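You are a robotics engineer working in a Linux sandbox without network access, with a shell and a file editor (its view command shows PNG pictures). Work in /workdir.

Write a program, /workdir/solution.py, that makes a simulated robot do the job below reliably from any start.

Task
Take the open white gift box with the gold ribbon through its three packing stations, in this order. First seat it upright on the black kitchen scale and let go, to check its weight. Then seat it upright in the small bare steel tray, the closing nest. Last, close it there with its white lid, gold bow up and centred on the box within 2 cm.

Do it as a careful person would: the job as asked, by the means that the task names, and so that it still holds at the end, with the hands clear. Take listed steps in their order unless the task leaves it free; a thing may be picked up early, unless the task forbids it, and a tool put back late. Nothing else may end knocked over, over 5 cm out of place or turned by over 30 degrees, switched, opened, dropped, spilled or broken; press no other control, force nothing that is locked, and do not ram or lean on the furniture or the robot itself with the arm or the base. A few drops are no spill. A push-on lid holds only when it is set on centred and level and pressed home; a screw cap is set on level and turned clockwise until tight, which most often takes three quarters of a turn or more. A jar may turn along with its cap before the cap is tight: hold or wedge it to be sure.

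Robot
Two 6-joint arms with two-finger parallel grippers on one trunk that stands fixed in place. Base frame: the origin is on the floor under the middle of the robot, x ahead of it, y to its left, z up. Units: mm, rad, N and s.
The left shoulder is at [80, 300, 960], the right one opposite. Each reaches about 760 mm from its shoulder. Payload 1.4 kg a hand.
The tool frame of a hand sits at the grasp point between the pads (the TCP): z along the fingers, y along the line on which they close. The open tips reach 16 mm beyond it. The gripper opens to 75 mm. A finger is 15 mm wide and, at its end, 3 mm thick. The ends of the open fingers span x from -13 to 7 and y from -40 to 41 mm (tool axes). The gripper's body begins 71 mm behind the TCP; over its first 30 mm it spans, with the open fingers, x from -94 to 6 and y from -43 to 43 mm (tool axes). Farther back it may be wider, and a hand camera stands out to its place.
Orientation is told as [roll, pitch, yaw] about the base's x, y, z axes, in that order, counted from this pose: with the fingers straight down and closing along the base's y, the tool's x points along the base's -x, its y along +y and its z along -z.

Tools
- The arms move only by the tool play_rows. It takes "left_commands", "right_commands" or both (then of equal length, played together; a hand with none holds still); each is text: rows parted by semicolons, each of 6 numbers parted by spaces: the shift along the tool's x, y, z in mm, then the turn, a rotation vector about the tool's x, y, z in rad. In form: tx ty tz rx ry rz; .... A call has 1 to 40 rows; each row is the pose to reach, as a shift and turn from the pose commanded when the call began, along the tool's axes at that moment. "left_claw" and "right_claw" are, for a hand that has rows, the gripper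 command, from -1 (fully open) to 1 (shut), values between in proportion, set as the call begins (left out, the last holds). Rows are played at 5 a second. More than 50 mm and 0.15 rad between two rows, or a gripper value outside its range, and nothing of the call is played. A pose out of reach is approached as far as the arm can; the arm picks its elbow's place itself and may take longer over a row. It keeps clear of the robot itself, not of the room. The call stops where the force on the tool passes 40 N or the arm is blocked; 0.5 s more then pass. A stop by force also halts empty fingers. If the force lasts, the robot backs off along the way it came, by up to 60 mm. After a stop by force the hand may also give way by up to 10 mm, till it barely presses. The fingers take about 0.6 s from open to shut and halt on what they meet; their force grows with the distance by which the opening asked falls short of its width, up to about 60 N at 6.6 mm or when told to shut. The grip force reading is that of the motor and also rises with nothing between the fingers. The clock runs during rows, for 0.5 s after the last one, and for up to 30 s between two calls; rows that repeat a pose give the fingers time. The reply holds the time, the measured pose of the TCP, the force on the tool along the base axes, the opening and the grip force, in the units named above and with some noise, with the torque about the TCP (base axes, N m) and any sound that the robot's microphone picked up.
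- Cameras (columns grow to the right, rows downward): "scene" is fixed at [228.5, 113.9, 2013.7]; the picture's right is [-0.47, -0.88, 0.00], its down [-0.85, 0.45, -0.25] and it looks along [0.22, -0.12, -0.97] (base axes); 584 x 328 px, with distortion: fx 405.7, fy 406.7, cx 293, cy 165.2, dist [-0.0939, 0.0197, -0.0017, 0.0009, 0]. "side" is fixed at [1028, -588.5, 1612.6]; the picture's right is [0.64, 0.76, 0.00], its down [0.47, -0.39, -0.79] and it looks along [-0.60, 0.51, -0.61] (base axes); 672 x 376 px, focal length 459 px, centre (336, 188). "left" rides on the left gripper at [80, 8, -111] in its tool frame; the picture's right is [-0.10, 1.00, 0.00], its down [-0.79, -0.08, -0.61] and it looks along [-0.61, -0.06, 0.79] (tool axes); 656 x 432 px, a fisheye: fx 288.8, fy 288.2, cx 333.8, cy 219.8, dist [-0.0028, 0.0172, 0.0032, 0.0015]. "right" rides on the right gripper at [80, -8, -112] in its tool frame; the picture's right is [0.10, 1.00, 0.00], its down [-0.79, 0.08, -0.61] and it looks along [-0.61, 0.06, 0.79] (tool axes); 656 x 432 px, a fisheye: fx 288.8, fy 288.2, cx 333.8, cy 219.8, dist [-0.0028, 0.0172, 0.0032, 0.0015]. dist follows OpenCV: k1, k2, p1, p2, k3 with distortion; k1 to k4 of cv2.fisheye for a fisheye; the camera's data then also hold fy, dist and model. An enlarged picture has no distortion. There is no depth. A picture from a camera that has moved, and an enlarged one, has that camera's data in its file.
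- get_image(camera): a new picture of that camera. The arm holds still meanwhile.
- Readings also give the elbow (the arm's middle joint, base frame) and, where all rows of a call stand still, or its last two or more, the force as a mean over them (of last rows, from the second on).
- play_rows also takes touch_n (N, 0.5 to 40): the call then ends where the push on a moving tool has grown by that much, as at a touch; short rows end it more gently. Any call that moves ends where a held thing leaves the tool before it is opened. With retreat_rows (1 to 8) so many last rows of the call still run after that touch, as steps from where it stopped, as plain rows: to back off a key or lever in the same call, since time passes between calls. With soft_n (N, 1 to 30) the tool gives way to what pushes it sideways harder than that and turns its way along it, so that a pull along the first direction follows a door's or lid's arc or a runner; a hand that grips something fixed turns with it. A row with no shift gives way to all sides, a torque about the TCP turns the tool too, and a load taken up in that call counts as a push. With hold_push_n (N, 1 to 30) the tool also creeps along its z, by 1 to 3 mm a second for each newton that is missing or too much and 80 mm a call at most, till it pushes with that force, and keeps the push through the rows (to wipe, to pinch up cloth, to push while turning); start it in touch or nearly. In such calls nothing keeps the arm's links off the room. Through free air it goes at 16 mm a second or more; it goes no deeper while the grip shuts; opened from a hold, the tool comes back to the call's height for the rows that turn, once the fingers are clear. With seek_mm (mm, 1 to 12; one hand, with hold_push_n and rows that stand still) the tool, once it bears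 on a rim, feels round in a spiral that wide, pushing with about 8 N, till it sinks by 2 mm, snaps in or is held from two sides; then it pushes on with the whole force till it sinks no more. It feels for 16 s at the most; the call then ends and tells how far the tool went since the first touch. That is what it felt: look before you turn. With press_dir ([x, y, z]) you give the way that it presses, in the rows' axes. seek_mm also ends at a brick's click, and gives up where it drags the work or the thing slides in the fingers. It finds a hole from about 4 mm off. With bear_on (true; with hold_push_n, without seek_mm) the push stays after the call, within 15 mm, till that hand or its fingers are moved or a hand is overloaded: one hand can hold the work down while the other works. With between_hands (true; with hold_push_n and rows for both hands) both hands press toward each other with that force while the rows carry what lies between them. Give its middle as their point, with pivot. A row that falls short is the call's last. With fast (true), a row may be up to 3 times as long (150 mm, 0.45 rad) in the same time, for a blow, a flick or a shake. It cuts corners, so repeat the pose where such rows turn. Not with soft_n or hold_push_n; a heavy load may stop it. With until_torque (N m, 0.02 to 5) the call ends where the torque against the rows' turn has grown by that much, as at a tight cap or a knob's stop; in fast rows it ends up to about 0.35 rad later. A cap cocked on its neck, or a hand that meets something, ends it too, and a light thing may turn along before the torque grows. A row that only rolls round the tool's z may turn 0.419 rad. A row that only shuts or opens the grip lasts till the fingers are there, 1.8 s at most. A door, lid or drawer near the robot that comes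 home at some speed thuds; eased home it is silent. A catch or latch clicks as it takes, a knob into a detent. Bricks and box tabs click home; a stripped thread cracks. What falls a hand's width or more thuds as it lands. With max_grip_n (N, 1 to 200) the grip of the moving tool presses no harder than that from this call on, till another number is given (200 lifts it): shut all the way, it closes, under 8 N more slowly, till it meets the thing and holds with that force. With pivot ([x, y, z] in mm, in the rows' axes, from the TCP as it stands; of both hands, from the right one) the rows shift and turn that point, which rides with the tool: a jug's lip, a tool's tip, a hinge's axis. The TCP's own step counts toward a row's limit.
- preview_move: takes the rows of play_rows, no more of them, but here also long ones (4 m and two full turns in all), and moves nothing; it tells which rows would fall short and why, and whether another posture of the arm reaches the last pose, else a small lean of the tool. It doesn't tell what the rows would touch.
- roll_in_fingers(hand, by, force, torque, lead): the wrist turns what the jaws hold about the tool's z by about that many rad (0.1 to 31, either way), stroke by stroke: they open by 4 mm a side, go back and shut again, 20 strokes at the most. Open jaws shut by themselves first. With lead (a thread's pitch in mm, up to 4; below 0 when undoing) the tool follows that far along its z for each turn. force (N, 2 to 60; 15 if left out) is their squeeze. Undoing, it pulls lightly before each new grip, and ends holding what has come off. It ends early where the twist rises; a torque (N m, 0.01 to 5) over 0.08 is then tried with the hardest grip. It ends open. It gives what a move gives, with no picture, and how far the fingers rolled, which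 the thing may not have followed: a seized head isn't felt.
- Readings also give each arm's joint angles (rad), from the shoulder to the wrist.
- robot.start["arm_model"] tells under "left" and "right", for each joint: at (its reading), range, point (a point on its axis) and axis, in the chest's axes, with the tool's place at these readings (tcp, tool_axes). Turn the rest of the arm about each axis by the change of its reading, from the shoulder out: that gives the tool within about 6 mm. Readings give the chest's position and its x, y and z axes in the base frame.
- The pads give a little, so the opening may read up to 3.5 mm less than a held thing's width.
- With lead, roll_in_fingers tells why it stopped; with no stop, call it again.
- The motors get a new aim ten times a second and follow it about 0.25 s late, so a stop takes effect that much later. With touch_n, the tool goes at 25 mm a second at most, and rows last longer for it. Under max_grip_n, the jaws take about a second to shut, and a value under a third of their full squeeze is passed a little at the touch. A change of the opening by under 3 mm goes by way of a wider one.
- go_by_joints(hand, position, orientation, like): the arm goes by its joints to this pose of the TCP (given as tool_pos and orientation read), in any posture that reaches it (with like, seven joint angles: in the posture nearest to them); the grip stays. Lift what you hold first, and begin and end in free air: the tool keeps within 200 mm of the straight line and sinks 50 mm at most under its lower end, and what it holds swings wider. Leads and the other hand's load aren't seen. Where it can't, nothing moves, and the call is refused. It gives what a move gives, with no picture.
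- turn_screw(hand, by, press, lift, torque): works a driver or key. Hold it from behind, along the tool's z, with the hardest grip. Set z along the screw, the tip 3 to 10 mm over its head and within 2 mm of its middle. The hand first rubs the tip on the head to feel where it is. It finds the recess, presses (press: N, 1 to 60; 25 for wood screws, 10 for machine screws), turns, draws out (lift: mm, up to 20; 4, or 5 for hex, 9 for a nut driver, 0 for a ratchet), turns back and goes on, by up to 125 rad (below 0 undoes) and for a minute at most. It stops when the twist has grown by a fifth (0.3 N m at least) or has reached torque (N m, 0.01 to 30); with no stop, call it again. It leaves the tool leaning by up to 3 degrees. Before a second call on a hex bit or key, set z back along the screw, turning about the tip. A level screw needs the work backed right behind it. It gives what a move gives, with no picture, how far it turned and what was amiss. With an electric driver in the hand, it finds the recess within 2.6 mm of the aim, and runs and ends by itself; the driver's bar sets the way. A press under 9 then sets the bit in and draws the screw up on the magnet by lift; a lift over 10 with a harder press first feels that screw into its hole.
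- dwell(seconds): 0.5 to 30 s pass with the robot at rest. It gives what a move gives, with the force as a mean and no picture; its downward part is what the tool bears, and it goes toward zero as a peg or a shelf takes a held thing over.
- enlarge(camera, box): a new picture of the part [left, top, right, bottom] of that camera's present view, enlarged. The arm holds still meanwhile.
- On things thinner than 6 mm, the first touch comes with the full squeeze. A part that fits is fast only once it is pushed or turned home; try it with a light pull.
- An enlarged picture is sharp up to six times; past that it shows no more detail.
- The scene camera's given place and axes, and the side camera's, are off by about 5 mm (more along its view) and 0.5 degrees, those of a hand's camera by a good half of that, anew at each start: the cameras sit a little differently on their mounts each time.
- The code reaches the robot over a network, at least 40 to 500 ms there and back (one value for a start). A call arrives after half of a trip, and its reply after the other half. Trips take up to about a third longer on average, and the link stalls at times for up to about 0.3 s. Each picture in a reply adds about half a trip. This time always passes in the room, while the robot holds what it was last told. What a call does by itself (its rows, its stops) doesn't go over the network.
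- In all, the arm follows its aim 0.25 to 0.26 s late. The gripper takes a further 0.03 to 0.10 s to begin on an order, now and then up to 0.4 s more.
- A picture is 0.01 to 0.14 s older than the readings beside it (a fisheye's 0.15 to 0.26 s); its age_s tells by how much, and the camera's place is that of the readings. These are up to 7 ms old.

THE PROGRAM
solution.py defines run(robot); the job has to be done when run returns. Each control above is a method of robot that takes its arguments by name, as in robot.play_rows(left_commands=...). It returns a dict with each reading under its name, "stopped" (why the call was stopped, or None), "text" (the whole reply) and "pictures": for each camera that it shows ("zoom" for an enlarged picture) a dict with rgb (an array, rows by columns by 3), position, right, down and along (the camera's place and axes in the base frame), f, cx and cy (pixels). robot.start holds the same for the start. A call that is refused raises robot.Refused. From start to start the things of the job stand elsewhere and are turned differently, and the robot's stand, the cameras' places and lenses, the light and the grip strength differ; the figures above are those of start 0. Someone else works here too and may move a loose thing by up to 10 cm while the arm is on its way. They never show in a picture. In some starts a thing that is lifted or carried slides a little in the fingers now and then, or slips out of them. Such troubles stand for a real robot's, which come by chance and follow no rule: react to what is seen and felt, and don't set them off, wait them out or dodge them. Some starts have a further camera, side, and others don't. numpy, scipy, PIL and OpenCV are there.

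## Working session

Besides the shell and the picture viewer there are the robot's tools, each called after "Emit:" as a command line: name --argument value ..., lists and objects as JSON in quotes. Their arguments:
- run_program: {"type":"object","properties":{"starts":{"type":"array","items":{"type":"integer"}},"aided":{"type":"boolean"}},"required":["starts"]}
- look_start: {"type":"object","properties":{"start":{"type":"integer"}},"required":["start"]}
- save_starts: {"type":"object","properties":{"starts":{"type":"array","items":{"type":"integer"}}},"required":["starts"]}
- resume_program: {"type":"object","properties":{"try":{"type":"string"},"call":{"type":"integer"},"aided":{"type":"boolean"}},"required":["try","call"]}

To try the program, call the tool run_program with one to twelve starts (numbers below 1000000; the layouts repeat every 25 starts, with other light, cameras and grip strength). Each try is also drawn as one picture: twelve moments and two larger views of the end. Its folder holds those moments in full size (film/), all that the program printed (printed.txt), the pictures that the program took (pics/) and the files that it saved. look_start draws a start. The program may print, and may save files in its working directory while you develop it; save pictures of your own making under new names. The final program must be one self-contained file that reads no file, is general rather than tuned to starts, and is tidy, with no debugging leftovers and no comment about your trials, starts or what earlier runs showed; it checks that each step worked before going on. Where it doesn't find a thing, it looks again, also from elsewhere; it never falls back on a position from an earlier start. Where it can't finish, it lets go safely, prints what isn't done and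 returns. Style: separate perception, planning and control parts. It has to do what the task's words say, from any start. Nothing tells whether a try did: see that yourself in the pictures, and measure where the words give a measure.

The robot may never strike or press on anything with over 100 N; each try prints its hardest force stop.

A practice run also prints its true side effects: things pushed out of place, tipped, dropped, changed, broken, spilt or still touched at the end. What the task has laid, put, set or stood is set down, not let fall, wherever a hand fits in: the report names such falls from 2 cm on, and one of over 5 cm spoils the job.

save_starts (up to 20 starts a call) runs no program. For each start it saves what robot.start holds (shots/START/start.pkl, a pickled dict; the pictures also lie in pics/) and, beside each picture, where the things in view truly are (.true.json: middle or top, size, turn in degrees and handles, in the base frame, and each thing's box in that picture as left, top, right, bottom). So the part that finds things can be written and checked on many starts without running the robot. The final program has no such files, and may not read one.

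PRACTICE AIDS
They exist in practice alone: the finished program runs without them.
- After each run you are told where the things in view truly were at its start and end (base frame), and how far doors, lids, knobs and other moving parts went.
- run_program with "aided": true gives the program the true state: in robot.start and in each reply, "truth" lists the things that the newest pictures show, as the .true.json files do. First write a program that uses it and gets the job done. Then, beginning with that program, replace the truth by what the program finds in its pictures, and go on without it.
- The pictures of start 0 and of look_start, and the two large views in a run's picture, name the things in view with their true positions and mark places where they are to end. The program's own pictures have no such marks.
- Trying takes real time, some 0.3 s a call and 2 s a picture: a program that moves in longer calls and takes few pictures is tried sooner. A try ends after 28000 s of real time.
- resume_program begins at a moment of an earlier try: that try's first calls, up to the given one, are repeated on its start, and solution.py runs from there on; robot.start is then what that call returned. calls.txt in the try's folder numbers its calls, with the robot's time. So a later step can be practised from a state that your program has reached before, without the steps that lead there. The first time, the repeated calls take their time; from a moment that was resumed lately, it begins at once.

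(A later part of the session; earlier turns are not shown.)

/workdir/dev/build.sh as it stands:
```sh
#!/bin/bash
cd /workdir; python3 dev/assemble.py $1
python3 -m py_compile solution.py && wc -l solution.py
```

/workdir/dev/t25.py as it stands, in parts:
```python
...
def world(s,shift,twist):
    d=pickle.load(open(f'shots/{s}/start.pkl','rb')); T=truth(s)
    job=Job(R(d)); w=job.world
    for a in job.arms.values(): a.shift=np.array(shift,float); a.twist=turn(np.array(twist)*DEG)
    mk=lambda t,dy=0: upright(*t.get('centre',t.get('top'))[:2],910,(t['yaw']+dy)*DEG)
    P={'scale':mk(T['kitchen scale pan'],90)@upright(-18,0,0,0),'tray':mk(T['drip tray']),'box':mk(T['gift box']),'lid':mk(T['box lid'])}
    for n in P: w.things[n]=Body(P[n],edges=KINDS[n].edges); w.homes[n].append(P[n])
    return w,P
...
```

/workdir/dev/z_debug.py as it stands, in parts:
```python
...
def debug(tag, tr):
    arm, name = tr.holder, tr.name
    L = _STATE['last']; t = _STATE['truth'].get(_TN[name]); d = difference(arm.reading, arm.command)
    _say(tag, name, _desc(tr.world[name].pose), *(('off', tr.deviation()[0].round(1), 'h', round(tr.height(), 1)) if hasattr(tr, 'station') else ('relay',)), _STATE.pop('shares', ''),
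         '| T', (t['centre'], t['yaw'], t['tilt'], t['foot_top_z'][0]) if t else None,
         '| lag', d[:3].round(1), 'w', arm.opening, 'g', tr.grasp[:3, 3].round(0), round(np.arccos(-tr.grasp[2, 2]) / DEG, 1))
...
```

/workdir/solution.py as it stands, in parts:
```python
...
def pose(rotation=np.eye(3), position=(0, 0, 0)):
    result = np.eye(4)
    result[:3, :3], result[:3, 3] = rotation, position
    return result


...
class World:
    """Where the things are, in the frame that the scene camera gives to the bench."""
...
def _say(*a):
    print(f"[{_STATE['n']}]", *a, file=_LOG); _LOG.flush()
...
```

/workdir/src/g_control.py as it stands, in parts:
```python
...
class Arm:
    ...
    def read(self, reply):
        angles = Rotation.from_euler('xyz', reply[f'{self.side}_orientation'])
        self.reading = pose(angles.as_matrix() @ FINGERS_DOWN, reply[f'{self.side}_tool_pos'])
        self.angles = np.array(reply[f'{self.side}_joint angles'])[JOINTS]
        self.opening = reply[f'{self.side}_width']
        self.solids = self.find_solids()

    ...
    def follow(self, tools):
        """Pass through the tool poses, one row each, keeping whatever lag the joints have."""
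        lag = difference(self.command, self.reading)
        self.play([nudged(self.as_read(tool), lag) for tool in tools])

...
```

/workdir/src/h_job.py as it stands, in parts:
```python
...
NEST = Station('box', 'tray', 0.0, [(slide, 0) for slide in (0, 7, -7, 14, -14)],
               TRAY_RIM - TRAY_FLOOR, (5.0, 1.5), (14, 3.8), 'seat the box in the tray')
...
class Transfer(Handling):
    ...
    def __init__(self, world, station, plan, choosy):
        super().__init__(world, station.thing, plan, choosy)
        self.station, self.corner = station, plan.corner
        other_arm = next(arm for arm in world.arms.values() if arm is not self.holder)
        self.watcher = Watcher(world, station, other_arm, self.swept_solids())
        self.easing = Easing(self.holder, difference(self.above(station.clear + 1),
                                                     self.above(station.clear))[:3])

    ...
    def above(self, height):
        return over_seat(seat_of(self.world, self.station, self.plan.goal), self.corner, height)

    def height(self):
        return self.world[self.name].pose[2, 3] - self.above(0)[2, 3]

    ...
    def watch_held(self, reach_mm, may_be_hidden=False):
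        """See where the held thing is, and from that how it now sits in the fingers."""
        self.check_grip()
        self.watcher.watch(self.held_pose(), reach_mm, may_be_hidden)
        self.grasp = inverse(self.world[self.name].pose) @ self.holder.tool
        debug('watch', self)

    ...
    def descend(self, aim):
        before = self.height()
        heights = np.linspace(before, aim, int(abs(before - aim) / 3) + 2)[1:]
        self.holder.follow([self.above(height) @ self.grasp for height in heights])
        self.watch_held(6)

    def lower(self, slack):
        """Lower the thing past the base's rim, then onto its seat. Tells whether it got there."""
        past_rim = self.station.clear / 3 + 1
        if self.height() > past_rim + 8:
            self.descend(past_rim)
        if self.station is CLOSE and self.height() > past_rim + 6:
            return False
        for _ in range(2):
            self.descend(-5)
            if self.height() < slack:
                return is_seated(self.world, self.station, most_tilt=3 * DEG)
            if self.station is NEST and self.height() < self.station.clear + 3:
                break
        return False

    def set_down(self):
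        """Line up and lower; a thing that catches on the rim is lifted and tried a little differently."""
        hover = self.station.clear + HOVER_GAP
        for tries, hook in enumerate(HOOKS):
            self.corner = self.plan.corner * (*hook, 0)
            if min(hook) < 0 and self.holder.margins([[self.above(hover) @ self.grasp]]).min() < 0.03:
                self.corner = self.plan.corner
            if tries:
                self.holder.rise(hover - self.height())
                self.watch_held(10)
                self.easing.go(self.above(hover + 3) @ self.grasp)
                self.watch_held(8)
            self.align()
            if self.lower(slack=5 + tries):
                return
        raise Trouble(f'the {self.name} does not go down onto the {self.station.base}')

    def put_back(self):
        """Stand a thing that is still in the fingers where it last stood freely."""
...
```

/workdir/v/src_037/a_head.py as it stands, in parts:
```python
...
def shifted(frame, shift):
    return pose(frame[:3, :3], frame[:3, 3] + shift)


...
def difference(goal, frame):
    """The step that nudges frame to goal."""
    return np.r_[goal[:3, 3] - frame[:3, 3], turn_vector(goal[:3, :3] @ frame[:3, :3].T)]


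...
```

```bash
cd /workdir; cat dev/assemble.py dev/z_debug.py; cat dev/show.sh; cat dev/weighed.py
```

```text
import glob, re, sys
clean = sys.argv[1:] == ['clean']
text = '\n\n\n'.join(open(p).read().strip('\n') for p in sorted(glob.glob('src/[a-y]_*.py'))) + '\n'
if clean:
    text = re.sub(r'(?m)^\s*?debug\w*\(.*\)\n', '', text) if False else ''.join(l for l in text.splitlines(True) if not re.match(r'\s*debug\w*\(', l))
else:
    text += open('dev/z_debug.py').read()
open('solution.py', 'w').write(text)


# ---------------------------------------------------------------- development wrapper
import os as _os, pickle as _pickle, time as _time, traceback as _tb
np.set_printoptions(precision=2, suppress=True, linewidth=200)
_LOG = open('debug.txt', 'w'); _STATE = {'n': 0, 'last': {}, 'truth': {}, 'fits': [], 'plays': [], 'tracks': []}
_TN = {'box': 'gift box', 'lid': 'box lid', 'tray': 'drip tray', 'scale': 'kitchen scale'}
def _say(*a):
    print(f"[{_STATE['n']}]", *a, file=_LOG); _LOG.flush()
def _desc(T): return f"{T[:3,3].round(1)} y{yaw_of(T)/DEG:.1f} l{(np.array([-T[1,2],T[0,2]])/DEG).round(1)}"
def debug(tag, tr):
    arm, name = tr.holder, tr.name
    L = _STATE['last']; t = _STATE['truth'].get(_TN[name]); d = difference(arm.reading, arm.command)
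    _say(tag, name, _desc(tr.world[name].pose), *(('off', tr.deviation()[0].round(1), 'h', round(tr.height(), 1)) if hasattr(tr, 'station') else ('relay',)), _STATE.pop('shares', ''),
         '| T', (t['centre'], t['yaw'], t['tilt'], t['foot_top_z'][0]) if t else None,
         '| lag', d[:3].round(1), 'w', arm.opening, 'g', tr.grasp[:3, 3].round(0), round(np.arccos(-tr.grasp[2, 2]) / DEG, 1))
def debug_shares(shares, n): _STATE['shares'] = f'{np.round(shares, 2)}x{n}'
def debug_moved(name, hits): _say('moved?', name, len(hits), round(float(np.mean(hits)), 2) if hits else None)
def debug_say(t): _say('TROUBLE', t, _STATE.pop('shares', ''), [f.name for f in _tb.extract_tb(t.__traceback__)][2:])
def debug_play(arm): _STATE['plays'].append((_STATE['n'], arm.side, arm.command.copy(), arm.reading.copy(), arm.angles.copy(), _STATE['last'].get(arm.side + '_contact_force')))
class _Proxy:
    def __init__(s, r): s._r = r; s.start = r.start; s.Refused = r.Refused
    def __getattr__(s, n):
        f = getattr(s._r, n)
        def g(**k):
            _STATE['n'] += 1
            r = f(**k)
            _STATE.setdefault('calls', []).append((_STATE['n'], n, k, {a: b for a, b in r.items() if a != 'pictures'}))
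            if 'time' in r: _STATE['last'] = r
            for t in r.get('truth') or []:
                if 'centre' in t: _STATE['truth'][t['name']] = t
            if r.get('stopped'): _say('STOPPED', r['stopped'])
            extra = [l for l in r['text'].split('\n') if n == 'play_rows' and not l.startswith(('left_', 'right_', 'time', 'chest', 'left joints', 'right joints'))]
            if extra and not r.get('stopped'): _say('TEXT', extra)
            return r
        return g
_fit0 = World.fit
def _draw(view, things, hidden):
    im = np.ascontiguousarray(view.rgb[..., ::-1]).astype(np.uint8)
    for t in things:
        for m in match_thing(view, t, 2, hidden):
            e, s, P = misfit(m)
            for a, w, ee, ss in zip(view.project(P), m.weights, e, s):
                c = (0, 0, 255) if w == 0 else ((0, 200, 0) if abs(ee) < max(1, 1.2 * np.linalg.norm(ss)) else (255, 0, 255))
                cv2.circle(im, tuple(np.rint(a * 16).astype(int).tolist()), 16, c, -1, cv2.LINE_AA, 4)
    return im
_view0 = View.__init__
def _view1(s, picture, camera):
    _view0(s, picture, camera); s.n = _STATE['n']
View.__init__ = _view1
def _fit1(s, pairs, reach, *a, **k):
    bodies = {id(b): b for v, t in pairs for b in (v.camera, t)}
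    before = {i: (b.pose.copy(), b.guess.copy(), b.doubt.copy()) for i, b in bodies.items()}
    known = {n: t.pose.copy() for n, t in s.things.items()}
    r = _fit0(s, pairs, reach, *a, **k)
    _STATE['fits'].append(dict(pairs=[(v.n, id(v.camera), id(t), t.edges.__name__) for v, t in pairs], before=before,
        after={i: (b.pose.copy(), None) for i, b in bodies.items()}, reach=reach, known=known, result=r,
        arms=[tuple(x) for a_ in s.arms.values() for x in a_.solids]))
    if _STATE.get('quiet'):
        _STATE['views'].update({v.n: v for v, t in pairs if v.free.all()}); return r
    for v in {id(v): v for v, t in pairs}.values():
        cv2.imwrite(f'fit_{v.n:03d}.jpg', _draw(v, [t for w, t in pairs if w is v], s.hidden), [1, 88])
    return r
World.fit = _fit1
_sight0 = World.sight
def _sight1(s, arm, name, *a, **k):
    n0 = len(_STATE['fits']); r = _sight0(s, arm, name, *a, **k)
    _say('sight', arm.side, name, r, 'tries', len(_STATE['fits']) - n0, _STATE.pop('shares', [np.round(f['result'][0], 2) for f in _STATE['fits'][n0:]]), 'shift', arm.shift.round(1), 'twist', (turn_vector(arm.twist) / DEG).round(1))
    return r
World.sight = _sight1
_orient0 = World.orient
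def _orient1(s, arm):
    n0 = len(_STATE['fits']); r = _orient0(s, arm)
    _say('orient', arm.side, r, 'tries', len(_STATE['fits']) - n0, _STATE.pop('shares', ''), 'shift', arm.shift.round(1), 'twist', (turn_vector(arm.twist) / DEG).round(1))
    return r
World.orient = _orient1
_examine0 = World.examine
def _examine1(s, name, guess, *a, **k):
    n0 = len(_STATE['fits']); r = _examine0(s, name, guess, *a, **k)
    _say('confirm', name, r.share > 0.8, round(float(r.share), 2), 'fits', (len(_STATE['fits']) - n0) // 2, _desc(r.frame))
    return r
World.examine = _examine1
_track0 = World.track
def _track1(s, name, guess, base, watcher, reach):
    n0 = len(_STATE['fits']); known = {n: t.pose.copy() for n, t in s.things.items()}; cam = watcher.tool @ watcher.mount
    _STATE['quiet'] = True; _STATE['views'] = {}
    r = _track0(s, name, guess, base, watcher, reach)
    _STATE['quiet'] = False; del _STATE['fits'][n0:]
    _STATE['tracks'].append(dict(n=_STATE['n'], name=name, base=base, scene=s.scene.pose, camera=cam, guess=guess, under=known[base], reach=reach, known=known,
        arms=[tuple(x) for a_ in s.arms.values() for x in a_.solids], old=(s[name].pose, s[base].pose, None), truth=dict(_STATE['truth']), seen=r))
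    for v in _STATE['views'].values():
        if v.camera is not s.scene: v.camera.expect(watcher.tool @ watcher.mount)
        cv2.imwrite(f'fit_{v.n:03d}.jpg', _draw(v, [s[name], s[base]], s.hidden), [1, 88])
    return r
World.track = _track1
_reach0 = Handling.check_reach
def _reach1(s, start, *a):
    route = key_poses(start, s.plan.goal, s.plan.corner, s.plan.lift_z, s.grasp)
    _say('reach', s.name, s.holder.margins([route])[0].round(2), 'plan margin', round(s.plan.margin, 2))
    return _reach0(s, start, *a)
Handling.check_reach = _reach1
_play0 = Arm.play
def _play1(s, commands, **k):
    m = s.chain.within_reach(commands)[1]
    if m < -0.05:
        a, ms = s.chain.solve(commands); i = int(np.argmin(ms))
        _say('tight', s.side, round(m, 2), i, len(commands), commands[i][:3, 3].round(0), a[i].round(2), [f.name for f in _tb.extract_stack()][-6:-1])
    return _play0(s, commands, **k)
Arm.play = _play1
_run0 = run
def run(robot):
    t0 = _time.time()
    try: _run0(_Proxy(robot))
    except Exception:
        _say(_tb.format_exc()); print(_tb.format_exc()[-600:])
    _say('real time', round(_time.time() - t0))
    _pickle.dump(_STATE.get('calls'), open('calls.pkl', 'wb'))
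    _pickle.dump(_STATE['fits'], open('fits.pkl', 'wb')); _pickle.dump(_STATE['plays'], open('plays.pkl', 'wb')); _pickle.dump(_STATE['tracks'], open('tracks.pkl', 'wb'))
show () 
{ 
    grep -v 'confirm .* True' runs/$1/debug.txt | grep -v 'stops so far' | awk -v a=$2 -v b=$3 '{n=substr($1,2)+0; if(n>=a&&n<=b)print}' | sed 's/  */ /g; s/watch //' | cut -c1-200
}
import sys, glob, re
from PIL import Image, ImageDraw
runs = sorted(glob.glob(f'/workdir/runs/{sys.argv[1]}_*'))
W, H = 460, 230
sheet = Image.new('RGB', (W * 4, H * ((len(runs) + 3) // 4)))
for i, run in enumerate(runs):
    pics = sorted(glob.glob(run + '/pics/*.png'))[4:]
    first = next(k for k, p in enumerate(pics) if re.search('_(left|right)', p))
    streak = []
    for p in pics[first:]:
        if 'zoom' in p: streak.append(p)
        elif len(streak) >= 13: break
        else: streak = []
    back = 4 if 'scene' not in p else None
    if back is None:
        k = pics.index(p); back = 3
    x = 0
    for q in streak[-back - 2:-back]:
        im = Image.open(q).convert('RGB'); im.thumbnail((290 if x == 0 else W - x, H)); sheet.paste(im, (i % 4 * W + x, i // 4 * H)); x += im.width
    ImageDraw.Draw(sheet).text((i % 4 * W + 3, i // 4 * H + 3), run.split('start')[1], fill=(0, 255, 255))
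sheet.save('/workdir/v/m.png')
```

```bash
cd /workdir; . dev/show.sh; show 041_start446 0 400 | cut -c1-190 | head -120
```

```text
[19] orient right True tries 1 [0.92 0.97 0.58 0. ]x0 shift [-11.9 0.2 4.9] twist [ 1. -0.9 0.7]
[21] sight left box True tries 1 [0.97 0.94 0.91 0.35]x0 shift [ -1.4 -4.6 -10.3] twist [1.6 2.1 3.4]
[21] reach box [0.96 0.57 0.47 0.69 0.4 ] plan margin 0.38
[23] sight left box True tries 1 [0.96]x0 shift [ -0.9 -4.1 -10. ] twist [1.4 2.5 3.2]
[24] moved? box 135 0.96
[26] sight left box True tries 1 [0.95]x0 shift [ -2.3 -4. -10.8] twist [1.5 2.2 3.8]
[27] moved? box 121 0.98
[28] at grasp box [635.4 350.7 910. ] y74.5 l[ 0. -0.] off [ 85.5 271.4] h -18.0 | T None | lag [-4.3 1.1 1. ] w 74.9 g [-64. 0. 70.] 55.0
[29] gripped box [635.4 350.7 910. ] y74.5 l[ 0. -0.] off [ 85.5 271.4] h -18.0 | T None | lag [-1.8 1.3 2.3] w 2.3 g [-65. 1. 71.] 55.2
[32] box [633.6 354.5 959.3] y75.1 l[-0.3 1.2] off [ 81.7 273.9] h 31.3 [0.98 0.86 0.95 0.98]x0 | T None | lag [-2.6 1.3 -6.6] w 2.3 g [-68. -1. 71.] 55.7
[32] reach box [0.66 0.56 0.46 0.71 0.39] plan margin 0.38
[36] box [574.2 108.6 937.5] y88.9 l[2.8 0.5] off [ 3.8 11. ] h 9.5 [1. 0.96 0.98 0.96]x0 | T None | lag [ 0.1 -1.5 -10.4] w 2.3 g [-74. 1. 87.] 54.7
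[39] box [571.1 102.3 938.1] y90.3 l[0.5 0.4] off [0.9 3.7] h 10.1 [1. 0.96 0.97 0.96]x0 | T None | lag [ -0.2 0.1 -15.2] w 2.3 g [-75. 1. 87.] 54.7
[42] box [570.4 101.1 936.2] y90.2 l[0.2 0.4] off [1.6 2.3] h 8.2 [1. 0.96 0.94 0.96]x0 | T None | lag [ -0.9 1.2 -13.3] w 2.3 g [-75. 1. 86.] 54.7
[45] box [573. 97.4 928.1] y90.4 l[-0.1 -0.8] off [1.5 1.8] h 0.1 [1. 0.96 0.97 0.96]x0 | T None | lag [-0.4 0.2 -8.4] w 2.3 g [-75. 1. 86.] 54.7
[52] done box [572.1 97.8 927.6] y90.5 l[ 0.1 -0.1] off [0.6 1.9] h -0.4 [1. 0.98 0.92 0.96]x0 | T None | lag [ 0.5 -0.6 -1.2] w 74.9 g [-75. 1. 86.] 54.7
[60] orient right True tries 1 [0.42 0.87 0.93 0.65]x0 shift [-12.4 -2. 1.9] twist [ 1.2 -1.2 0.3]
[62] sight left box True tries 1 [0.96 0.72 1. 0.65]x0 shift [ 1.7 0.2 -11.7] twist [-0.3 2.9 5.2]
[62] reach box [1.16 0.7 0.61 0.96 0.46] plan margin 0.41
[64] sight left box True tries 2 [0.93]x0 shift [ 0.6 -2.8 -12. ] twist [-0.3 2.8 5.1]
[65] moved? box 102 1.0
[67] sight left box True tries 1 [0.98]x0 shift [ 0.4 -1.7 -12.2] twist [0.3 2.7 4.8]
[68] moved? box 90 1.0
[74] at grasp box [572.2 97.6 928. ] y90.6 l[0. 0.] off [ 19. 202.7] h 14.0 | T None | lag [ 0.2 0.6 -2.6] w 74.9 g [64. 0. 70.] 55.0
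[75] gripped box [572.2 97.6 928. ] y90.6 l[0. 0.] off [ 19. 202.7] h 14.0 | T None | lag [ 1. -0.1 -1.3] w 2.3 g [65. -0. 69.] 54.7
[79] box [568.2 104.6 973. ] y90.5 l[0.8 0.8] off [ 15.6 209.1] h 59.0 [1. 0.94 1. 0.94]x0 | T None | lag [ -1.9 0.1 -11. ] w 2.3 g [58. -1. 70.] 54.6
[79] reach box [0.83 0.64 0.55 0.96 0.4 ] plan margin 0.41
[83] box [529.7 -77.2 936.9] y78.6 l[2.7 1.8] off [ 5.6 10.4] h 22.9 [0.93 0.95 0.95 0.97]x0 | T None | lag [ -0.7 3. -11.5] w 2.3 g [55. -1. 72.] 55.1
[86] box [531.6 -86.7 931.2] y79.2 l[0.3 0.3] off [1.2 0.5] h 17.2 [0.93 0.95 1. 0.97]x0 | T None | lag [ -1.7 3.3 -14.7] w 2.3 g [55. 0. 72.] 55.3
[89] box [533.3 -88. 922.4] y79.8 l[-0.1 -0.1] off [1.8 1.5] h 8.4 [0.93 0.95 1. 0.94]x0 | T None | lag [ -0.9 2.3 -10.2] w 2.3 g [55. -0. 71.] 55.3
[92] box [538.1 -93. 920.8] y79.6 l[-2.1 -1.7] off [6.6 5.6] h 6.8 [0.96 0.95 0.87 0.95]x0 | T None | lag [ 1.4 -0.4 -0.5] w 2.3 g [55. 1. 71.] 55.2
[96] box [532.9 -88.8 935. ] y79.7 l[-0.8 -0.4] off [1.6 2.6] h 21.0 [0.94 0.96 1. 0.92]x0 | T None | lag [ -1.2 2.3 -11.7] w 2.3 g [56. 0. 71.] 55.4
[99] box [532.7 -85.8 938.7] y79.5 l[-0.3 -0.2] off [0.7 1.2] h 24.7 [0.92 0.95 1. 0.92]x0 | T None | lag [-1.5 3.7 -6. ] w 2.3 g [55. 0. 71.] 55.5
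[102] box [532.3 -87.6 934.3] y79.3 l[-0. -0.5] off [0.5 1.2] h 20.3 [0.95 0.96 1. 0.92]x0 | T None | lag [-2. 2.2 -5. ] w 2.3 g [55. 0. 71.] 55.5
[105] box [532.4 -90.3 921. ] y79.0 l[-0.8 -0.7] off [0.8 3.9] h 7.0 [0.94 1. 1. 0.93]x0 | T None | lag [-1.3 1.8 -1.7] w 2.3 g [57. -1. 71.] 55.4
[108] box [535. -93.4 920.7] y79.0 l[-1.9 -1.2] off [3.9 6.3] h 6.7 [0.92 0.94 1. 0.92]x0 | T None | lag [ 0.3 -2.5 7.5] w 2.3 g [58. -1. 70.] 55.4
[112] box [529.2 -87.9 930.3] y79.2 l[-0.3 0.4] off [2.7 2. ] h 16.3 [0.92 0.94 1. 0.93]x0 | T None | lag [-3.3 0.9 -5.8] w 2.3 g [58. -1. 71.] 55.5
[115] box [535. -83.8 936.4] y79.4 l[-0.1 -0.2] off [2.6 3.5] h 22.4 [0.93 0.96 1. 0.94]x0 | T None | lag [-1.1 3.2 -4.1] w 2.3 g [55. 0. 71.] 55.6
[118] box [533.4 -86.3 931.3] y79.3 l[-0.2 -0.2] off [1.4 0.7] h 17.3 [0.93 0.95 1. 0.94]x0 | T None | lag [-0.8 3.6 -4.9] w 2.3 g [55. 0. 71.] 55.6
[121] box [532.8 -89.3 921.1] y79.2 l[-0.6 -0.5] off [0.9 2.7] h 7.1 [0.92 0.98 1. 0.89]x0 | T None | lag [-1.2 1.8 -1.6] w 2.3 g [55. 0. 71.] 55.6
[124] box [534.9 -92.4 920.9] y79.1 l[-1.6 -1. ] off [3.7 5.3] h 6.9 [0.93 0.93 1. 0.92]x0 | T None | lag [ 0.5 -1.7 8.6] w 2.3 g [55. 0. 70.] 55.4
[128] box [528.2 -86.1 929.2] y79.2 l[0.2 0.6] off [3.9 0.4] h 15.2 [0.93 0.95 1. 0.93]x0 | T None | lag [-4.3 2.4 -8.9] w 2.3 g [55. 0. 70.] 55.5
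[131] box [530.6 -85.4 924.5] y79.1 l[0.2 0.4] off [2. 0.9] h 10.5 [0.93 0.95 1. 0.94]x0 | T None | lag [ -2.2 3.4 -10.9] w 2.3 g [55. -0. 71.] 55.7
[134] box [536.4 -92. 921. ] y79.2 l[-1.6 -1.2] off [5.1 4.7] h 7.0 [0.93 0.96 1. 0.93]x0 | T None | lag [-0.3 0.1 0.2] w 2.3 g [55. 1. 71.] 55.5
[138] box [531.8 -87.9 933. ] y79.4 l[-0.4 0. ] off [0.4 1.6] h 19.0 [0.92 0.95 1. 0.94]x0 | T None | lag [ -2.9 3.5 -11.9] w 2.3 g [56. -0. 70.] 55.6
[141] box [532.3 -87.2 933.2] y79.0 l[-0.2 -0.1] off [0.4 0.8] h 19.2 [0.93 0.95 1. 0.94]x0 | T None | lag [-1.5 2.1 -4.3] w 2.3 g [55. 0. 71.] 55.6
[144] box [531.9 -87.1 915.7] y79.1 l[-0.3 -0.2] off [0.3 0.8] h 1.7 [0.93 0.98 1. 0.82]x0 | T None | lag [-1.8 1.9 -6. ] w 2.3 g [55. -0. 71.] 55.5
[147] box [533.2 -87.4 915.9] y79.3 l[-0.4 -0.5] off [1.2 0.8] h 1.9 [0.92 0.98 1. 0.93]x0 | T None | lag [-2. 1.2 0.1] w 2.3 g [55. 0. 70.] 55.4
[154] done box [532.9 -87. 914.1] y79.3 l[0.5 0.1] off [0.7 0.2] h 0.1 [0.92 0.98 1. 0.84]x0 | T None | lag [-2. -0.7 -1.7] w 74.6 g [55. 0. 70.] 55.4
[162] orient left True tries 1 [0.9 0.94 0.92 0.87]x0 shift [-5.1 -5. -5.1] twist [1.3 1.2 1.9]
[164] sight right lid True tries 1 [0.86 0.25 0.22 0.82]x0 shift [-10.6 -2.2 2. ] twist [ 0.9 -0.6 0.3]
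[164] reach lid [0.67 0.82 0.7 0.24 0.85] plan margin 0.26
[166] sight right lid True tries 1 [0.87]x0 shift [-9.9 -1. 2.7] twist [0.9 0. 0.4]
[167] moved? lid 171 0.87
[169] sight right lid True tries 9 [0.66]x0 shift [-8.8 -0.2 3.4] twist [ 0.7 -0.5 0.3]
[170] moved? lid 117 0.84
[171] at grasp lid [ 504.3 -298.7 910. ] y48.6 l[-0. 0.] off [300.8 98. ] h -75.0 | T None | lag [ 0.9 -0.6 5.1] w 74.9 g [-5. -1. 44.] 55.0
[172] gripped lid [ 504.3 -298.7 910. ] y48.6 l[-0. 0.] off [300.8 98. ] h -75.0 | T None | lag [2.5 0.2 5. ] w 16.4 g [-4. -0. 44.] 55.3
[175] lid [ 501.2 -298.3 1058.5] y49.6 l[-2.2 0.5] off [280.7 117.6] h 73.5 [0.89 0.86 0.96 0.96]x0 | T None | lag [-2.6 0.2 1.1] w 16.4 g [-5. -0. 42.] 57.3
[175] reach lid [0.26 0.95 0.84 0.3 0.99] plan margin 0.26
[179] lid [ 513.2 -97.1 1057. ] y-9.9 l[ 4.3 -6.5] off [8.4 4.1] h 72.0 [0.94 0.79 0.92 0.97]x0 | T None | lag [-2.6 -1.8 3.1] w 16.4 g [-4. -3. 41.] 55.1
[182] lid [ 522.6 -93.9 1035. ] y-10.7 l[ 3.6 -4.7] off [1.7 0.8] h 50.0 [0.94 0.88 0.94 0.94]x0 | T None | lag [-2.2 -1.2 3.5] w 16.4 g [-4. -3. 41.] 55.3
[185] lid [535.6 -86.2 996.2] y-10.2 l[ 1.6 -2. ] off [1.3 0.3] h 11.2 [0.77 0.91 0.22 0.77]x0 | T None | lag [-1.9 -0.8 1.9] w 16.4 g [-4. -3. 41.] 55.4
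[188] lid [538.6 -83.9 986.6] y-10.4 l[-0. 0.] off [1.7 1.6] h 1.6 [0.84 0.94 0. 0.73]x0 | T None | lag [ 1.6 -1.4 8.7] w 16.4 g [-4. -5. 42.] 55.7
[195] done lid [538. -89.9 986.6] y-10.7 l[-0.7 0.1] off [1.8 1.6] h 1.6 [0.82 0.91 0.65 0.77]x0 | T None | lag [-1.2 0.8 -2.9] w 74.9 g [-4. -5. 42.] 55.7
[196] real time 666
```

```bash
cd /workdir; cat > dev/t27.py <<'E'
import glob, re, sys, os
for f in sorted(glob.glob('runs/0[34]*/debug.txt')):
    lines = open(f).read().split('\n')
    phase = 0; seq = []
    for l in lines:
        m = re.match(r'\[(\d+)\] (watch|done) box \[\s*(\S+)\s+(\S+)\s+(\S+?)\s*\] y(\S+) l\[(.*?)\] off \[(.*?)\] h (\S+)', l)
        if not m: continue
        x, y, z, h = float(m[3]), float(m[4]), float(m[5]), float(m[9])
        if abs(z - h - 914) < 2: seq.append((m[2], x, y, h, m[8]))
    done = [s for s in seq if s[0] == 'done']
    if not done: continue
    X, Y = done[-1][1:3]
    rim = [(round(x - X, 1), round(y - Y, 1)) for i, (k, x, y, h, o) in enumerate(seq[:-1]) if k == 'watch' and 5 < h < 9 and seq[i + 1][3] > 12]
    print(f.split('/')[1], len(seq), rim)
E
python3 dev/t27.py
```

```text
035_start211 5 []
035_start214 7 []
035_start236 7 []
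035_start239 7 []
035_start261 10 []
036_start264 6 []
036_start286 11 [(2.9, -5.4), (-4.8, 2.1)]
036_start3 7 []
038_start304 6 []
038_start309 6 []
038_start311 10 [(-16.6, 16.6)]
039_start304 7 []
039_start311 10 []
039_start333 7 []
039_start334 13 [(0.2, 0.4), (1.1, -4.9)]
039_start336 6 []
039_start339 11 []
039_start346 6 []
039_start359 7 [(-4.5, 3.3)]
039_start361 6 []
039_start364 6 []
039_start386 6 []
039_start389 17 [(6.1, 5.7), (4.3, 4.2)]
040_start364 7 []
040_start386 18 [(-16.8, 13.0)]
040_start389 8 []
040_start409 6 []
040_start411 13 [(1.4, -3.2)]
040_start414 7 []
040_start436 6 []
040_start439 40 [(5.3, 4.4), (0.9, 5.7), (2.4, 7.6), (0.7, 5.2), (1.0, 6.1)]
040_start464 7 []
041_start311 6 []
041_start346 12 [(4.2, -7.2)]
041_start386 19 [(4.3, -5.4), (2.1, -4.9)]
041_start421 6 []
041_start439 7 []
041_start446 23 [(5.2, -6.0), (2.1, -6.4), (2.0, -5.4), (3.5, -5.0)]
041_start461 10 [(3.6, -0.8)]
041_start489 12 [(5.0, 5.5)]
```

```bash
cd /workdir; cp -r src v/src_041; python3 - <<'E'
p='src/h_job.py'; s=open(p).read()
s=s.replace("""        self.station, self.corner = station, plan.corner
""","""        self.station, self.corner, self.lead = station, plan.corner, np.zeros(3)
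""")
s=s.replace("""        self.holder.follow([self.above(height) @ self.grasp for height in heights])
        self.watch_held(6)
""","""        self.holder.follow([shifted(self.above(height), self.lead) @ self.grasp for height in heights])
        self.watch_held(6)

    def allow_for_drift(self):
        \"\"\"The thing has strayed onto the rim on its way down: aim the next descent against that.\"\"\"
        miss = difference(self.world[self.name].pose, self.above(self.height()))[:3]
        self.lead -= np.clip(0.4 * miss, -2, 2)
""")
s=s.replace("""            if self.station is NEST and self.height() < self.station.clear + 3:
                break
""","""            if self.station is NEST and self.height() < self.station.clear + 3:
                self.allow_for_drift()
                break
""")
open(p,'w').write(s)
E
grep -n "def over_seat" -A14 src/f_plan.py; dev/build.sh
```

```text
196:def over_seat(seat, corner, height):
197-    """A thing's pose on its way down, at a height above its seat.
198-
199-    The leading corner dips outside the box's rim and drifts inward, so that the two sides of the
200-    skirt next to it catch the box and centre it. Once all four sides overlap, the lid levels out."""
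201-    caught = LID_OVERLAP - 2
202-    share = ramp(height, 6, caught)
203-    drift = HOOK_SLOPE * (max(height, caught) - LID_OVERLAP) - HOOK_PUSH
204-    return seat @ pose(turn(np.cross(UP, corner) * HOOK_LEAN * share), corner * drift * share + UP * height)
205-
206-
207-def key_poses(start, goal, corner, lift_z, grasp):
208-    """Tool poses of a carry: first EXACT_POSES that must be met, then those passed on the way."""
209-    frames = (start, goal, shifted(goal, UP * 20),
210-              lifted(start, lift_z), over_seat(goal, corner, lift_z - goal[2, 3]))
1953 solution.py
```

```bash
cd /workdir; python3 - <<'E'
p='src/h_job.py'; s=open(p).read()
s=s.replace("""                self.allow_for_drift()
                break
""","""                break
""")
s=s.replace("""            if self.lower(slack=5 + tries):
                return
""","""            if self.lower(slack=5 + tries):
                return
            if self.station is NEST:
                self.allow_for_drift()
""")
open(p,'w').write(s)
E
dev/build.sh; cat >> solution.py <<'E'

_sight2 = World.sight
_INJ = {'n': 0}
def _sight3(s, arm, name, doubt=None):
    r = _sight2(s, arm, name, doubt)
    if name == 'box' and doubt is None:
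        _INJ['n'] += 1
        if _INJ['n'] == 2 and arm.side == 'left' and s['tray'].pose[0, 3] > 0 and _INJ.get('on', True):
            arm.shift = np.array([34., -16, -27]); _say('INJECTED')
    return r
if _os.path.exists('/workdir/dev/inject'): World.sight = _sight3
E
touch dev/inject
```

```text
1954 solution.py
```

Emit:
run_program --starts '[446]'

```text
start 446: the program ran to its end; ended at 259 s after 188 calls; force stops 0; side effects: none; picture: runs/042_start446/film.png
truly, at the start (base frame, mm): gift box middle [642.0, 352.0, 958.0], turned -16.0 degrees; kitchen scale pan top [578.0, 100.0, 928.0], turned -90.0 degrees; drip tray top [538.0, -90.0, 912.0], turned 169.0 degrees; box lid middle [511.0, -299.0, 936.0], turned 49.0 degrees; kitchen scale tare button middle [474.0, 45.0, 929.0], slid to -0.0 (shut 0.0, open 2.0); drip tray middle [539.0, -87.0, 915.0], turned 169.0 degrees; kitchen scale middle [560.0, 100.0, 919.0], turned -90.0 degrees; label drawer middle [587.0, 130.0, 829.0], slid to 0.0 (shut 0.0, open 300.0); tool drawer middle [587.0, -630.0, 829.0], slid to 0.0 (shut 0.0, open 300.0); thermometer key middle [700.0, 512.0, 924.0], slid to -0.0 (shut 0.0, open 2.0)
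truly, at the end (base frame, mm): gift box middle [542.0, -86.0, 962.0], turned -11.0 degrees; kitchen scale pan top [578.0, 100.0, 928.0], turned -90.0 degrees; drip tray top [538.0, -90.0, 912.0], turned 169.0 degrees; box lid middle [542.0, -86.0, 1011.0], turned -10.0 degrees
truly, parts that move: kitchen scale tare button slides from 0 (shut) to 2 (open) mm: -0 at the start, -0 to -0 on the way, -0 at the end; label drawer slides from 0 (shut) to 300 (open) mm: 0 at the start, 0 to 0 on the way, 0 at the end; tool drawer slides from 0 (shut) to 300 (open) mm: 0 at the start, 0 to 0 on the way, 0 at the end; thermometer key slides from 0 (shut) to 2 (open) mm: -0 at the start, -0 to -0 on the way, -0 at the end
Trouble: the box is not seen where it was.
Trouble: the box is not seen where it was.
```

```bash
cd /workdir; . dev/show.sh; show 042_start446 50 400 | cut -c1-170 | head -70
```

```text
[54] orient right True tries 1 [0.83 0.99 0.45 0. ]x0 shift [-11.7 -0.5 5. ] twist [ 1.1 -0.9 0.6]
[56] sight left box True tries 1 [0.96 0.64 0.89 0.53]x0 shift [ 0.3 -7.8 -8.9] twist [1.4 1.7 2.6]
[56] reach box [1.14 0.6 0.49 1.01 0.42] plan margin 0.38
[58] sight left box True tries 1 [0.92]x0 shift [-0.6 -6.3 -8.1] twist [1.9 2.1 2.6]
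[59] moved? box 172 0.97
[61] sight left box True tries 1 [0.97]x0 shift [-1.8 -5.8 -9.6] twist [1.7 1.8 3.3]
[62] moved? box 154 0.97
[63] at grasp box [586.3 403. 910. ] y72.8 l[0. 0.] off [ 39.2 326.4] h -18.0 | T None | lag [-5.8 0. -0.7] w 74.9 g [-64. 0. 70.] 55.0
[64] gripped box [586.3 403. 910. ] y72.8 l[0. 0.] off [ 39.2 326.4] h -18.0 | T None | lag [-3.3 0.3 1.5] w 2.3 g [-65. 1. 70.] 55.2
[68] box [585.9 406.5 970.3] y73.5 l[-0.1 1.3] off [ 36.5 328.4] h 42.3 [0.99 0.78 0.94 0.97]x0 | T None | lag [-2.1 0.7 -8. ] w 2.3 g [-67. -2. 71.] 55.7
[68] reach box [0.9 0.56 0.46 1.02 0.39] plan margin 0.38
[72] box [574.4 113.9 938.6] y88.9 l[3.3 0.7] off [ 4.1 15.5] h 10.6 [1. 0.94 0.99 0.94]x0 | T None | lag [ 0.6 -0.3 -12.8] w 2.3 g [-77. 0. 84.] 54.6
[75] box [569.9 101. 938.6] y90.3 l[ 0.1 -0.7] off [2.2 2.3] h 10.6 [1. 0.94 0.98 0.95]x0 | T None | lag [ -2.5 0.7 -10.9] w 2.3 g [-77. 1. 90.] 54.2
[78] box [572.4 97.8 945.3] y90.2 l[-0.5 -1.3] off [0.9 1.2] h 17.3 [1. 0.93 0.99 0.95]x0 | T None | lag [-2.3 2. 4.5] w 2.3 g [-75. -0. 88.] 54.1
[81] box [574.1 96.6 928. ] y90.1 l[-0. -0.8] off [2.5 2.3] h -0.0 [1. 0.95 0.98 0.95]x0 | T None | lag [-1. -0.3 9.4] w 2.3 g [-75. -0. 88.] 54.3
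[88] done box [573.9 96.6 927.6] y90.1 l[ 0.1 -0. ] off [2.4 3. ] h -0.4 [0.97 0.98 0.94 0.94]x0 | T None | lag [ 0.8 -0.5 -1.7] w 74.9 g [-75. -0. 88.] 54.3
[96] orient right True tries 1 [0.4 0.89 0.92 0.65]x0 shift [-11.5 -1.8 2.7] twist [ 1.2 -1.1 0.5]
[98] sight left box True tries 1 [0.97 0.72 1. 0.68]x0 shift [ 1.5 -0.4 -11.7] twist [-0.1 2.9 5.3]
[98] reach box [1.14 0.7 0.61 0.95 0.46] plan margin 0.4
[100] sight left box True tries 2 [0.96]x0 shift [ 0.5 -2.7 -11.5] twist [-0.4 2.7 5.1]
[101] moved? box 102 0.98
[103] sight left box True tries 1 [0.98]x0 shift [ 0.5 -1.8 -12. ] twist [0.2 2.7 4.7]
[104] moved? box 90 0.98
[108] at grasp box [574.2 96.4 928. ] y90.3 l[0. 0.] off [ 20.7 201.5] h 14.0 | T None | lag [1.2 0.4 4.7] w 74.9 g [64. 0. 70.] 55.0
[109] gripped box [574.2 96.4 928. ] y90.3 l[0. 0.] off [ 20.7 201.5] h 14.0 | T None | lag [0.3 0.3 3.3] w 2.3 g [63. -1. 71.] 55.1
[113] box [569.1 103.4 969. ] y89.8 l[1. 1.2] off [ 13.3 207.1] h 55.0 [1. 0.92 1. 0.93]x0 | T None | lag [-2.8 0.9 -7.1] w 2.3 g [58. -0. 69.] 54.7
[113] reach box [0.84 0.65 0.56 0.96 0.42] plan margin 0.4
[117] box [529.6 -78.2 936.4] y78.5 l[2.3 0.8] off [5.4 9.2] h 22.4 [0.94 0.95 0.95 0.93]x0 | T None | lag [-2.2 2.8 -8.8] w 2.3 g [55. 0. 74.] 54.0
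[120] box [533.8 -86.4 929.8] y79.3 l[0.2 0.1] off [1.3 0.8] h 15.8 [0.93 0.96 1. 0.92]x0 | T None | lag [ -0.8 3.1 -12.7] w 2.3 g [55. 0. 75.] 54.1
[123] box [532.6 -88.3 920.4] y79.3 l[-0.2 -0.1] off [0.6 1.6] h 6.4 [0.93 0.99 1. 0.93]x0 | T None | lag [ -0.9 1.8 -10.1] w 2.3 g [55. 0. 74.] 54.2
[126] box [536.2 -92.7 920.5] y79.2 l[-2. -1.3] off [4.9 5.3] h 6.5 [0.94 0.97 1. 0.93]x0 | T None | lag [ 1.3 -1. -0.8] w 2.3 g [55. 0. 74.] 54.2
[130] box [531.3 -88.2 935.8] y79.4 l[-0.7 -0.1] off [0.8 1.9] h 21.8 [0.93 0.95 1. 0.89]x0 | T None | lag [ -1.8 2.2 -10.6] w 2.3 g [56. 0. 74.] 54.3
[133] box [532.6 -86.3 934.8] y79.1 l[-0.1 -0.2] off [0.3 0.4] h 20.8 [0.92 0.95 1. 0.94]x0 | T None | lag [-1.9 2.6 -7.8] w 2.3 g [55. 0. 73.] 54.3
[136] box [532.8 -87. 915.8] y79.2 l[-0.3 -0.4] off [0.6 0.4] h 1.8 [0.92 0.99 1. 0.91]x0 | T None | lag [-0.1 0.7 -8.8] w 2.3 g [55. 0. 74.] 54.2
[139] box [532.9 -86.5 916.8] y79.3 l[-0.6 -0.9] off [0.7 0.2] h 2.8 [0.94 0.98 1. 0.94]x0 | T None | lag [ 0.6 -0.9 -1.9] w 2.3 g [55. 0. 74.] 54.2
[146] done box [532.4 -86. 914.1] y79.4 l[0.6 0.1] off [0.3 1. ] h 0.1 [0.89 0.97 1. 0.87]x0 | T None | lag [ 1.2 0.4 -2. ] w 74.9 g [55. 0. 74.] 54.2
[154] orient left True tries 1 [0.88 0.97 0.86 0.89]x0 shift [-5.2 -5.4 -5.4] twist [1.2 1.3 1.9]
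[156] sight right lid True tries 1 [0.86 0.25 0.28 0.87]x0 shift [-9.5 -2.6 2.6] twist [ 1. -0.6 0.4]
[156] reach lid [0.67 0.83 0.71 0.24 0.86] plan margin 0.24
[158] sight right lid True tries 1 [0.9]x0 shift [-9.3 -0.5 2. ] twist [0.8 0. 0.4]
[159] moved? lid 173 0.87
[161] sight right lid True tries 9 [0.67]x0 shift [-8.9 -0.7 2.8] twist [ 0.8 -0.4 0.4]
[162] moved? lid 120 0.83
[163] at grasp lid [ 504.3 -298.6 910. ] y48.6 l[-0. 0.] off [301.5 98.2] h -75.0 | T None | lag [ 0.5 -0.2 5.7] w 74.9 g [-5. -1. 44.] 55.0
[164] gripped lid [ 504.3 -298.6 910. ] y48.6 l[-0. 0.] off [301.5 98.2] h -75.0 | T None | lag [1.2 0.4 5. ] w 16.6 g [-5. -0. 44.] 55.4
[167] lid [ 503.1 -297.6 1058. ] y49.2 l[-1.3 1.4] off [279.8 118.6] h 73.0 [0.93 0.85 0.95 0.97]x0 | T None | lag [-0.3 -0.3 1. ] w 16.6 g [-7. -1. 41.] 56.6
[167] reach lid [0.22 0.93 0.82 0.3 0.97] plan margin 0.24
[171] lid [ 513. -95.9 1055.6] y-9.7 l[ 4.7 -6.7] off [8.1 3.8] h 70.6 [0.92 0.8 0.94 0.97]x0 | T None | lag [-2. -1.7 2.1] w 16.4 g [-5. -4. 41.] 54.3
[174] lid [ 521.4 -94.1 1034.8] y-10.6 l[ 2.9 -4.3] off [0.4 0.4] h 49.8 [0.94 0.89 0.92 0.94]x0 | T None | lag [-1.8 -1.4 2.6] w 16.4 g [-5. -4. 41.] 54.7
[177] lid [534.7 -86.2 996.7] y-10.3 l[ 1.6 -2.2] off [1.7 0.4] h 11.7 [0.76 0.92 0.15 0.83]x0 | T None | lag [-1.6 -2.8 0.7] w 16.4 g [-5. -4. 41.] 54.7
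[180] lid [536.3 -83.8 986.9] y-10.1 l[ 0. -0.2] off [1.6 0.6] h 1.9 [0.79 0.92 0. 0.78]x0 | T None | lag [-0.4 -2. 7.9] w 16.4 g [-5. -5. 41.] 55.0
[187] done lid [536. -84.8 987. ] y-10.2 l[-0.6 0.1] off [1.2 0.7] h 2.0 [0.85 0.92 0. 0.77]x0 | T None | lag [-0. 1.3 -2.3] w 74.9 g [-5. -5. 41.] 55.0
[188] real time 640
```

```bash
cd /workdir; . dev/show.sh; show 042_start446 0 54 | cut -c1-170 | head -70; ls /workdir/dev/inject
```

```text
[19] orient right True tries 1 [0.92 0.98 0.58 0. ]x0 shift [-12. 0.1 5.1] twist [ 1.1 -0.9 0.8]
[21] sight left box True tries 1 [0.89 0.48 0.9 0.69]x0 shift [ 7.4 -14.7 -10.1] twist [1.3 2.5 3.5]
[21] reach box [1.04 0.71 0.61 0.77 0.53] plan margin 0.38
[23] sight left box True tries 9 [0.6]x0 shift [ 5.2 -11.6 -18.2] twist [1.5 0.3 5.5]
[24] moved? box 156 0.06
[26] TROUBLE the box is not seen where it was ['bring', 'run', 'pick', 'check_sight']
[28] confirm box False 0.19 fits 11 [624. 354.1 910. ] y72.7 l[0. 0.]
[36] orient right True tries 1 [0.86 1. 0.6 0. ]x0 shift [-12. 0. 4.8] twist [ 1.2 -0.9 0.6]
[38] sight left box True tries 1 [0.99 0.6 0.89 0.58]x0 shift [ 0.4 -8. -8.8] twist [1.3 1.8 2.5]
[38] INJECTED
[38] reach box [1.11 0.78 0.66 1.09 0.58] plan margin 0.38
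[40] sight left box True tries 9 [0.58]x0 shift [ 33.2 -20.8 -31. ] twist [1.9 0.5 3.7]
[41] moved? box 187 0.97
[43] sight left box False tries 9 [0.46]x0 shift [ 33.2 -20.8 -31. ] twist [1.9 0.5 3.7]
[46] TROUBLE the box is not seen where it was ['bring', 'run', 'pick', 'check_sight']
[54] orient right True tries 1 [0.83 0.99 0.45 0. ]x0 shift [-11.7 -0.5 5. ] twist [ 1.1 -0.9 0.6]
/workdir/dev/inject
```

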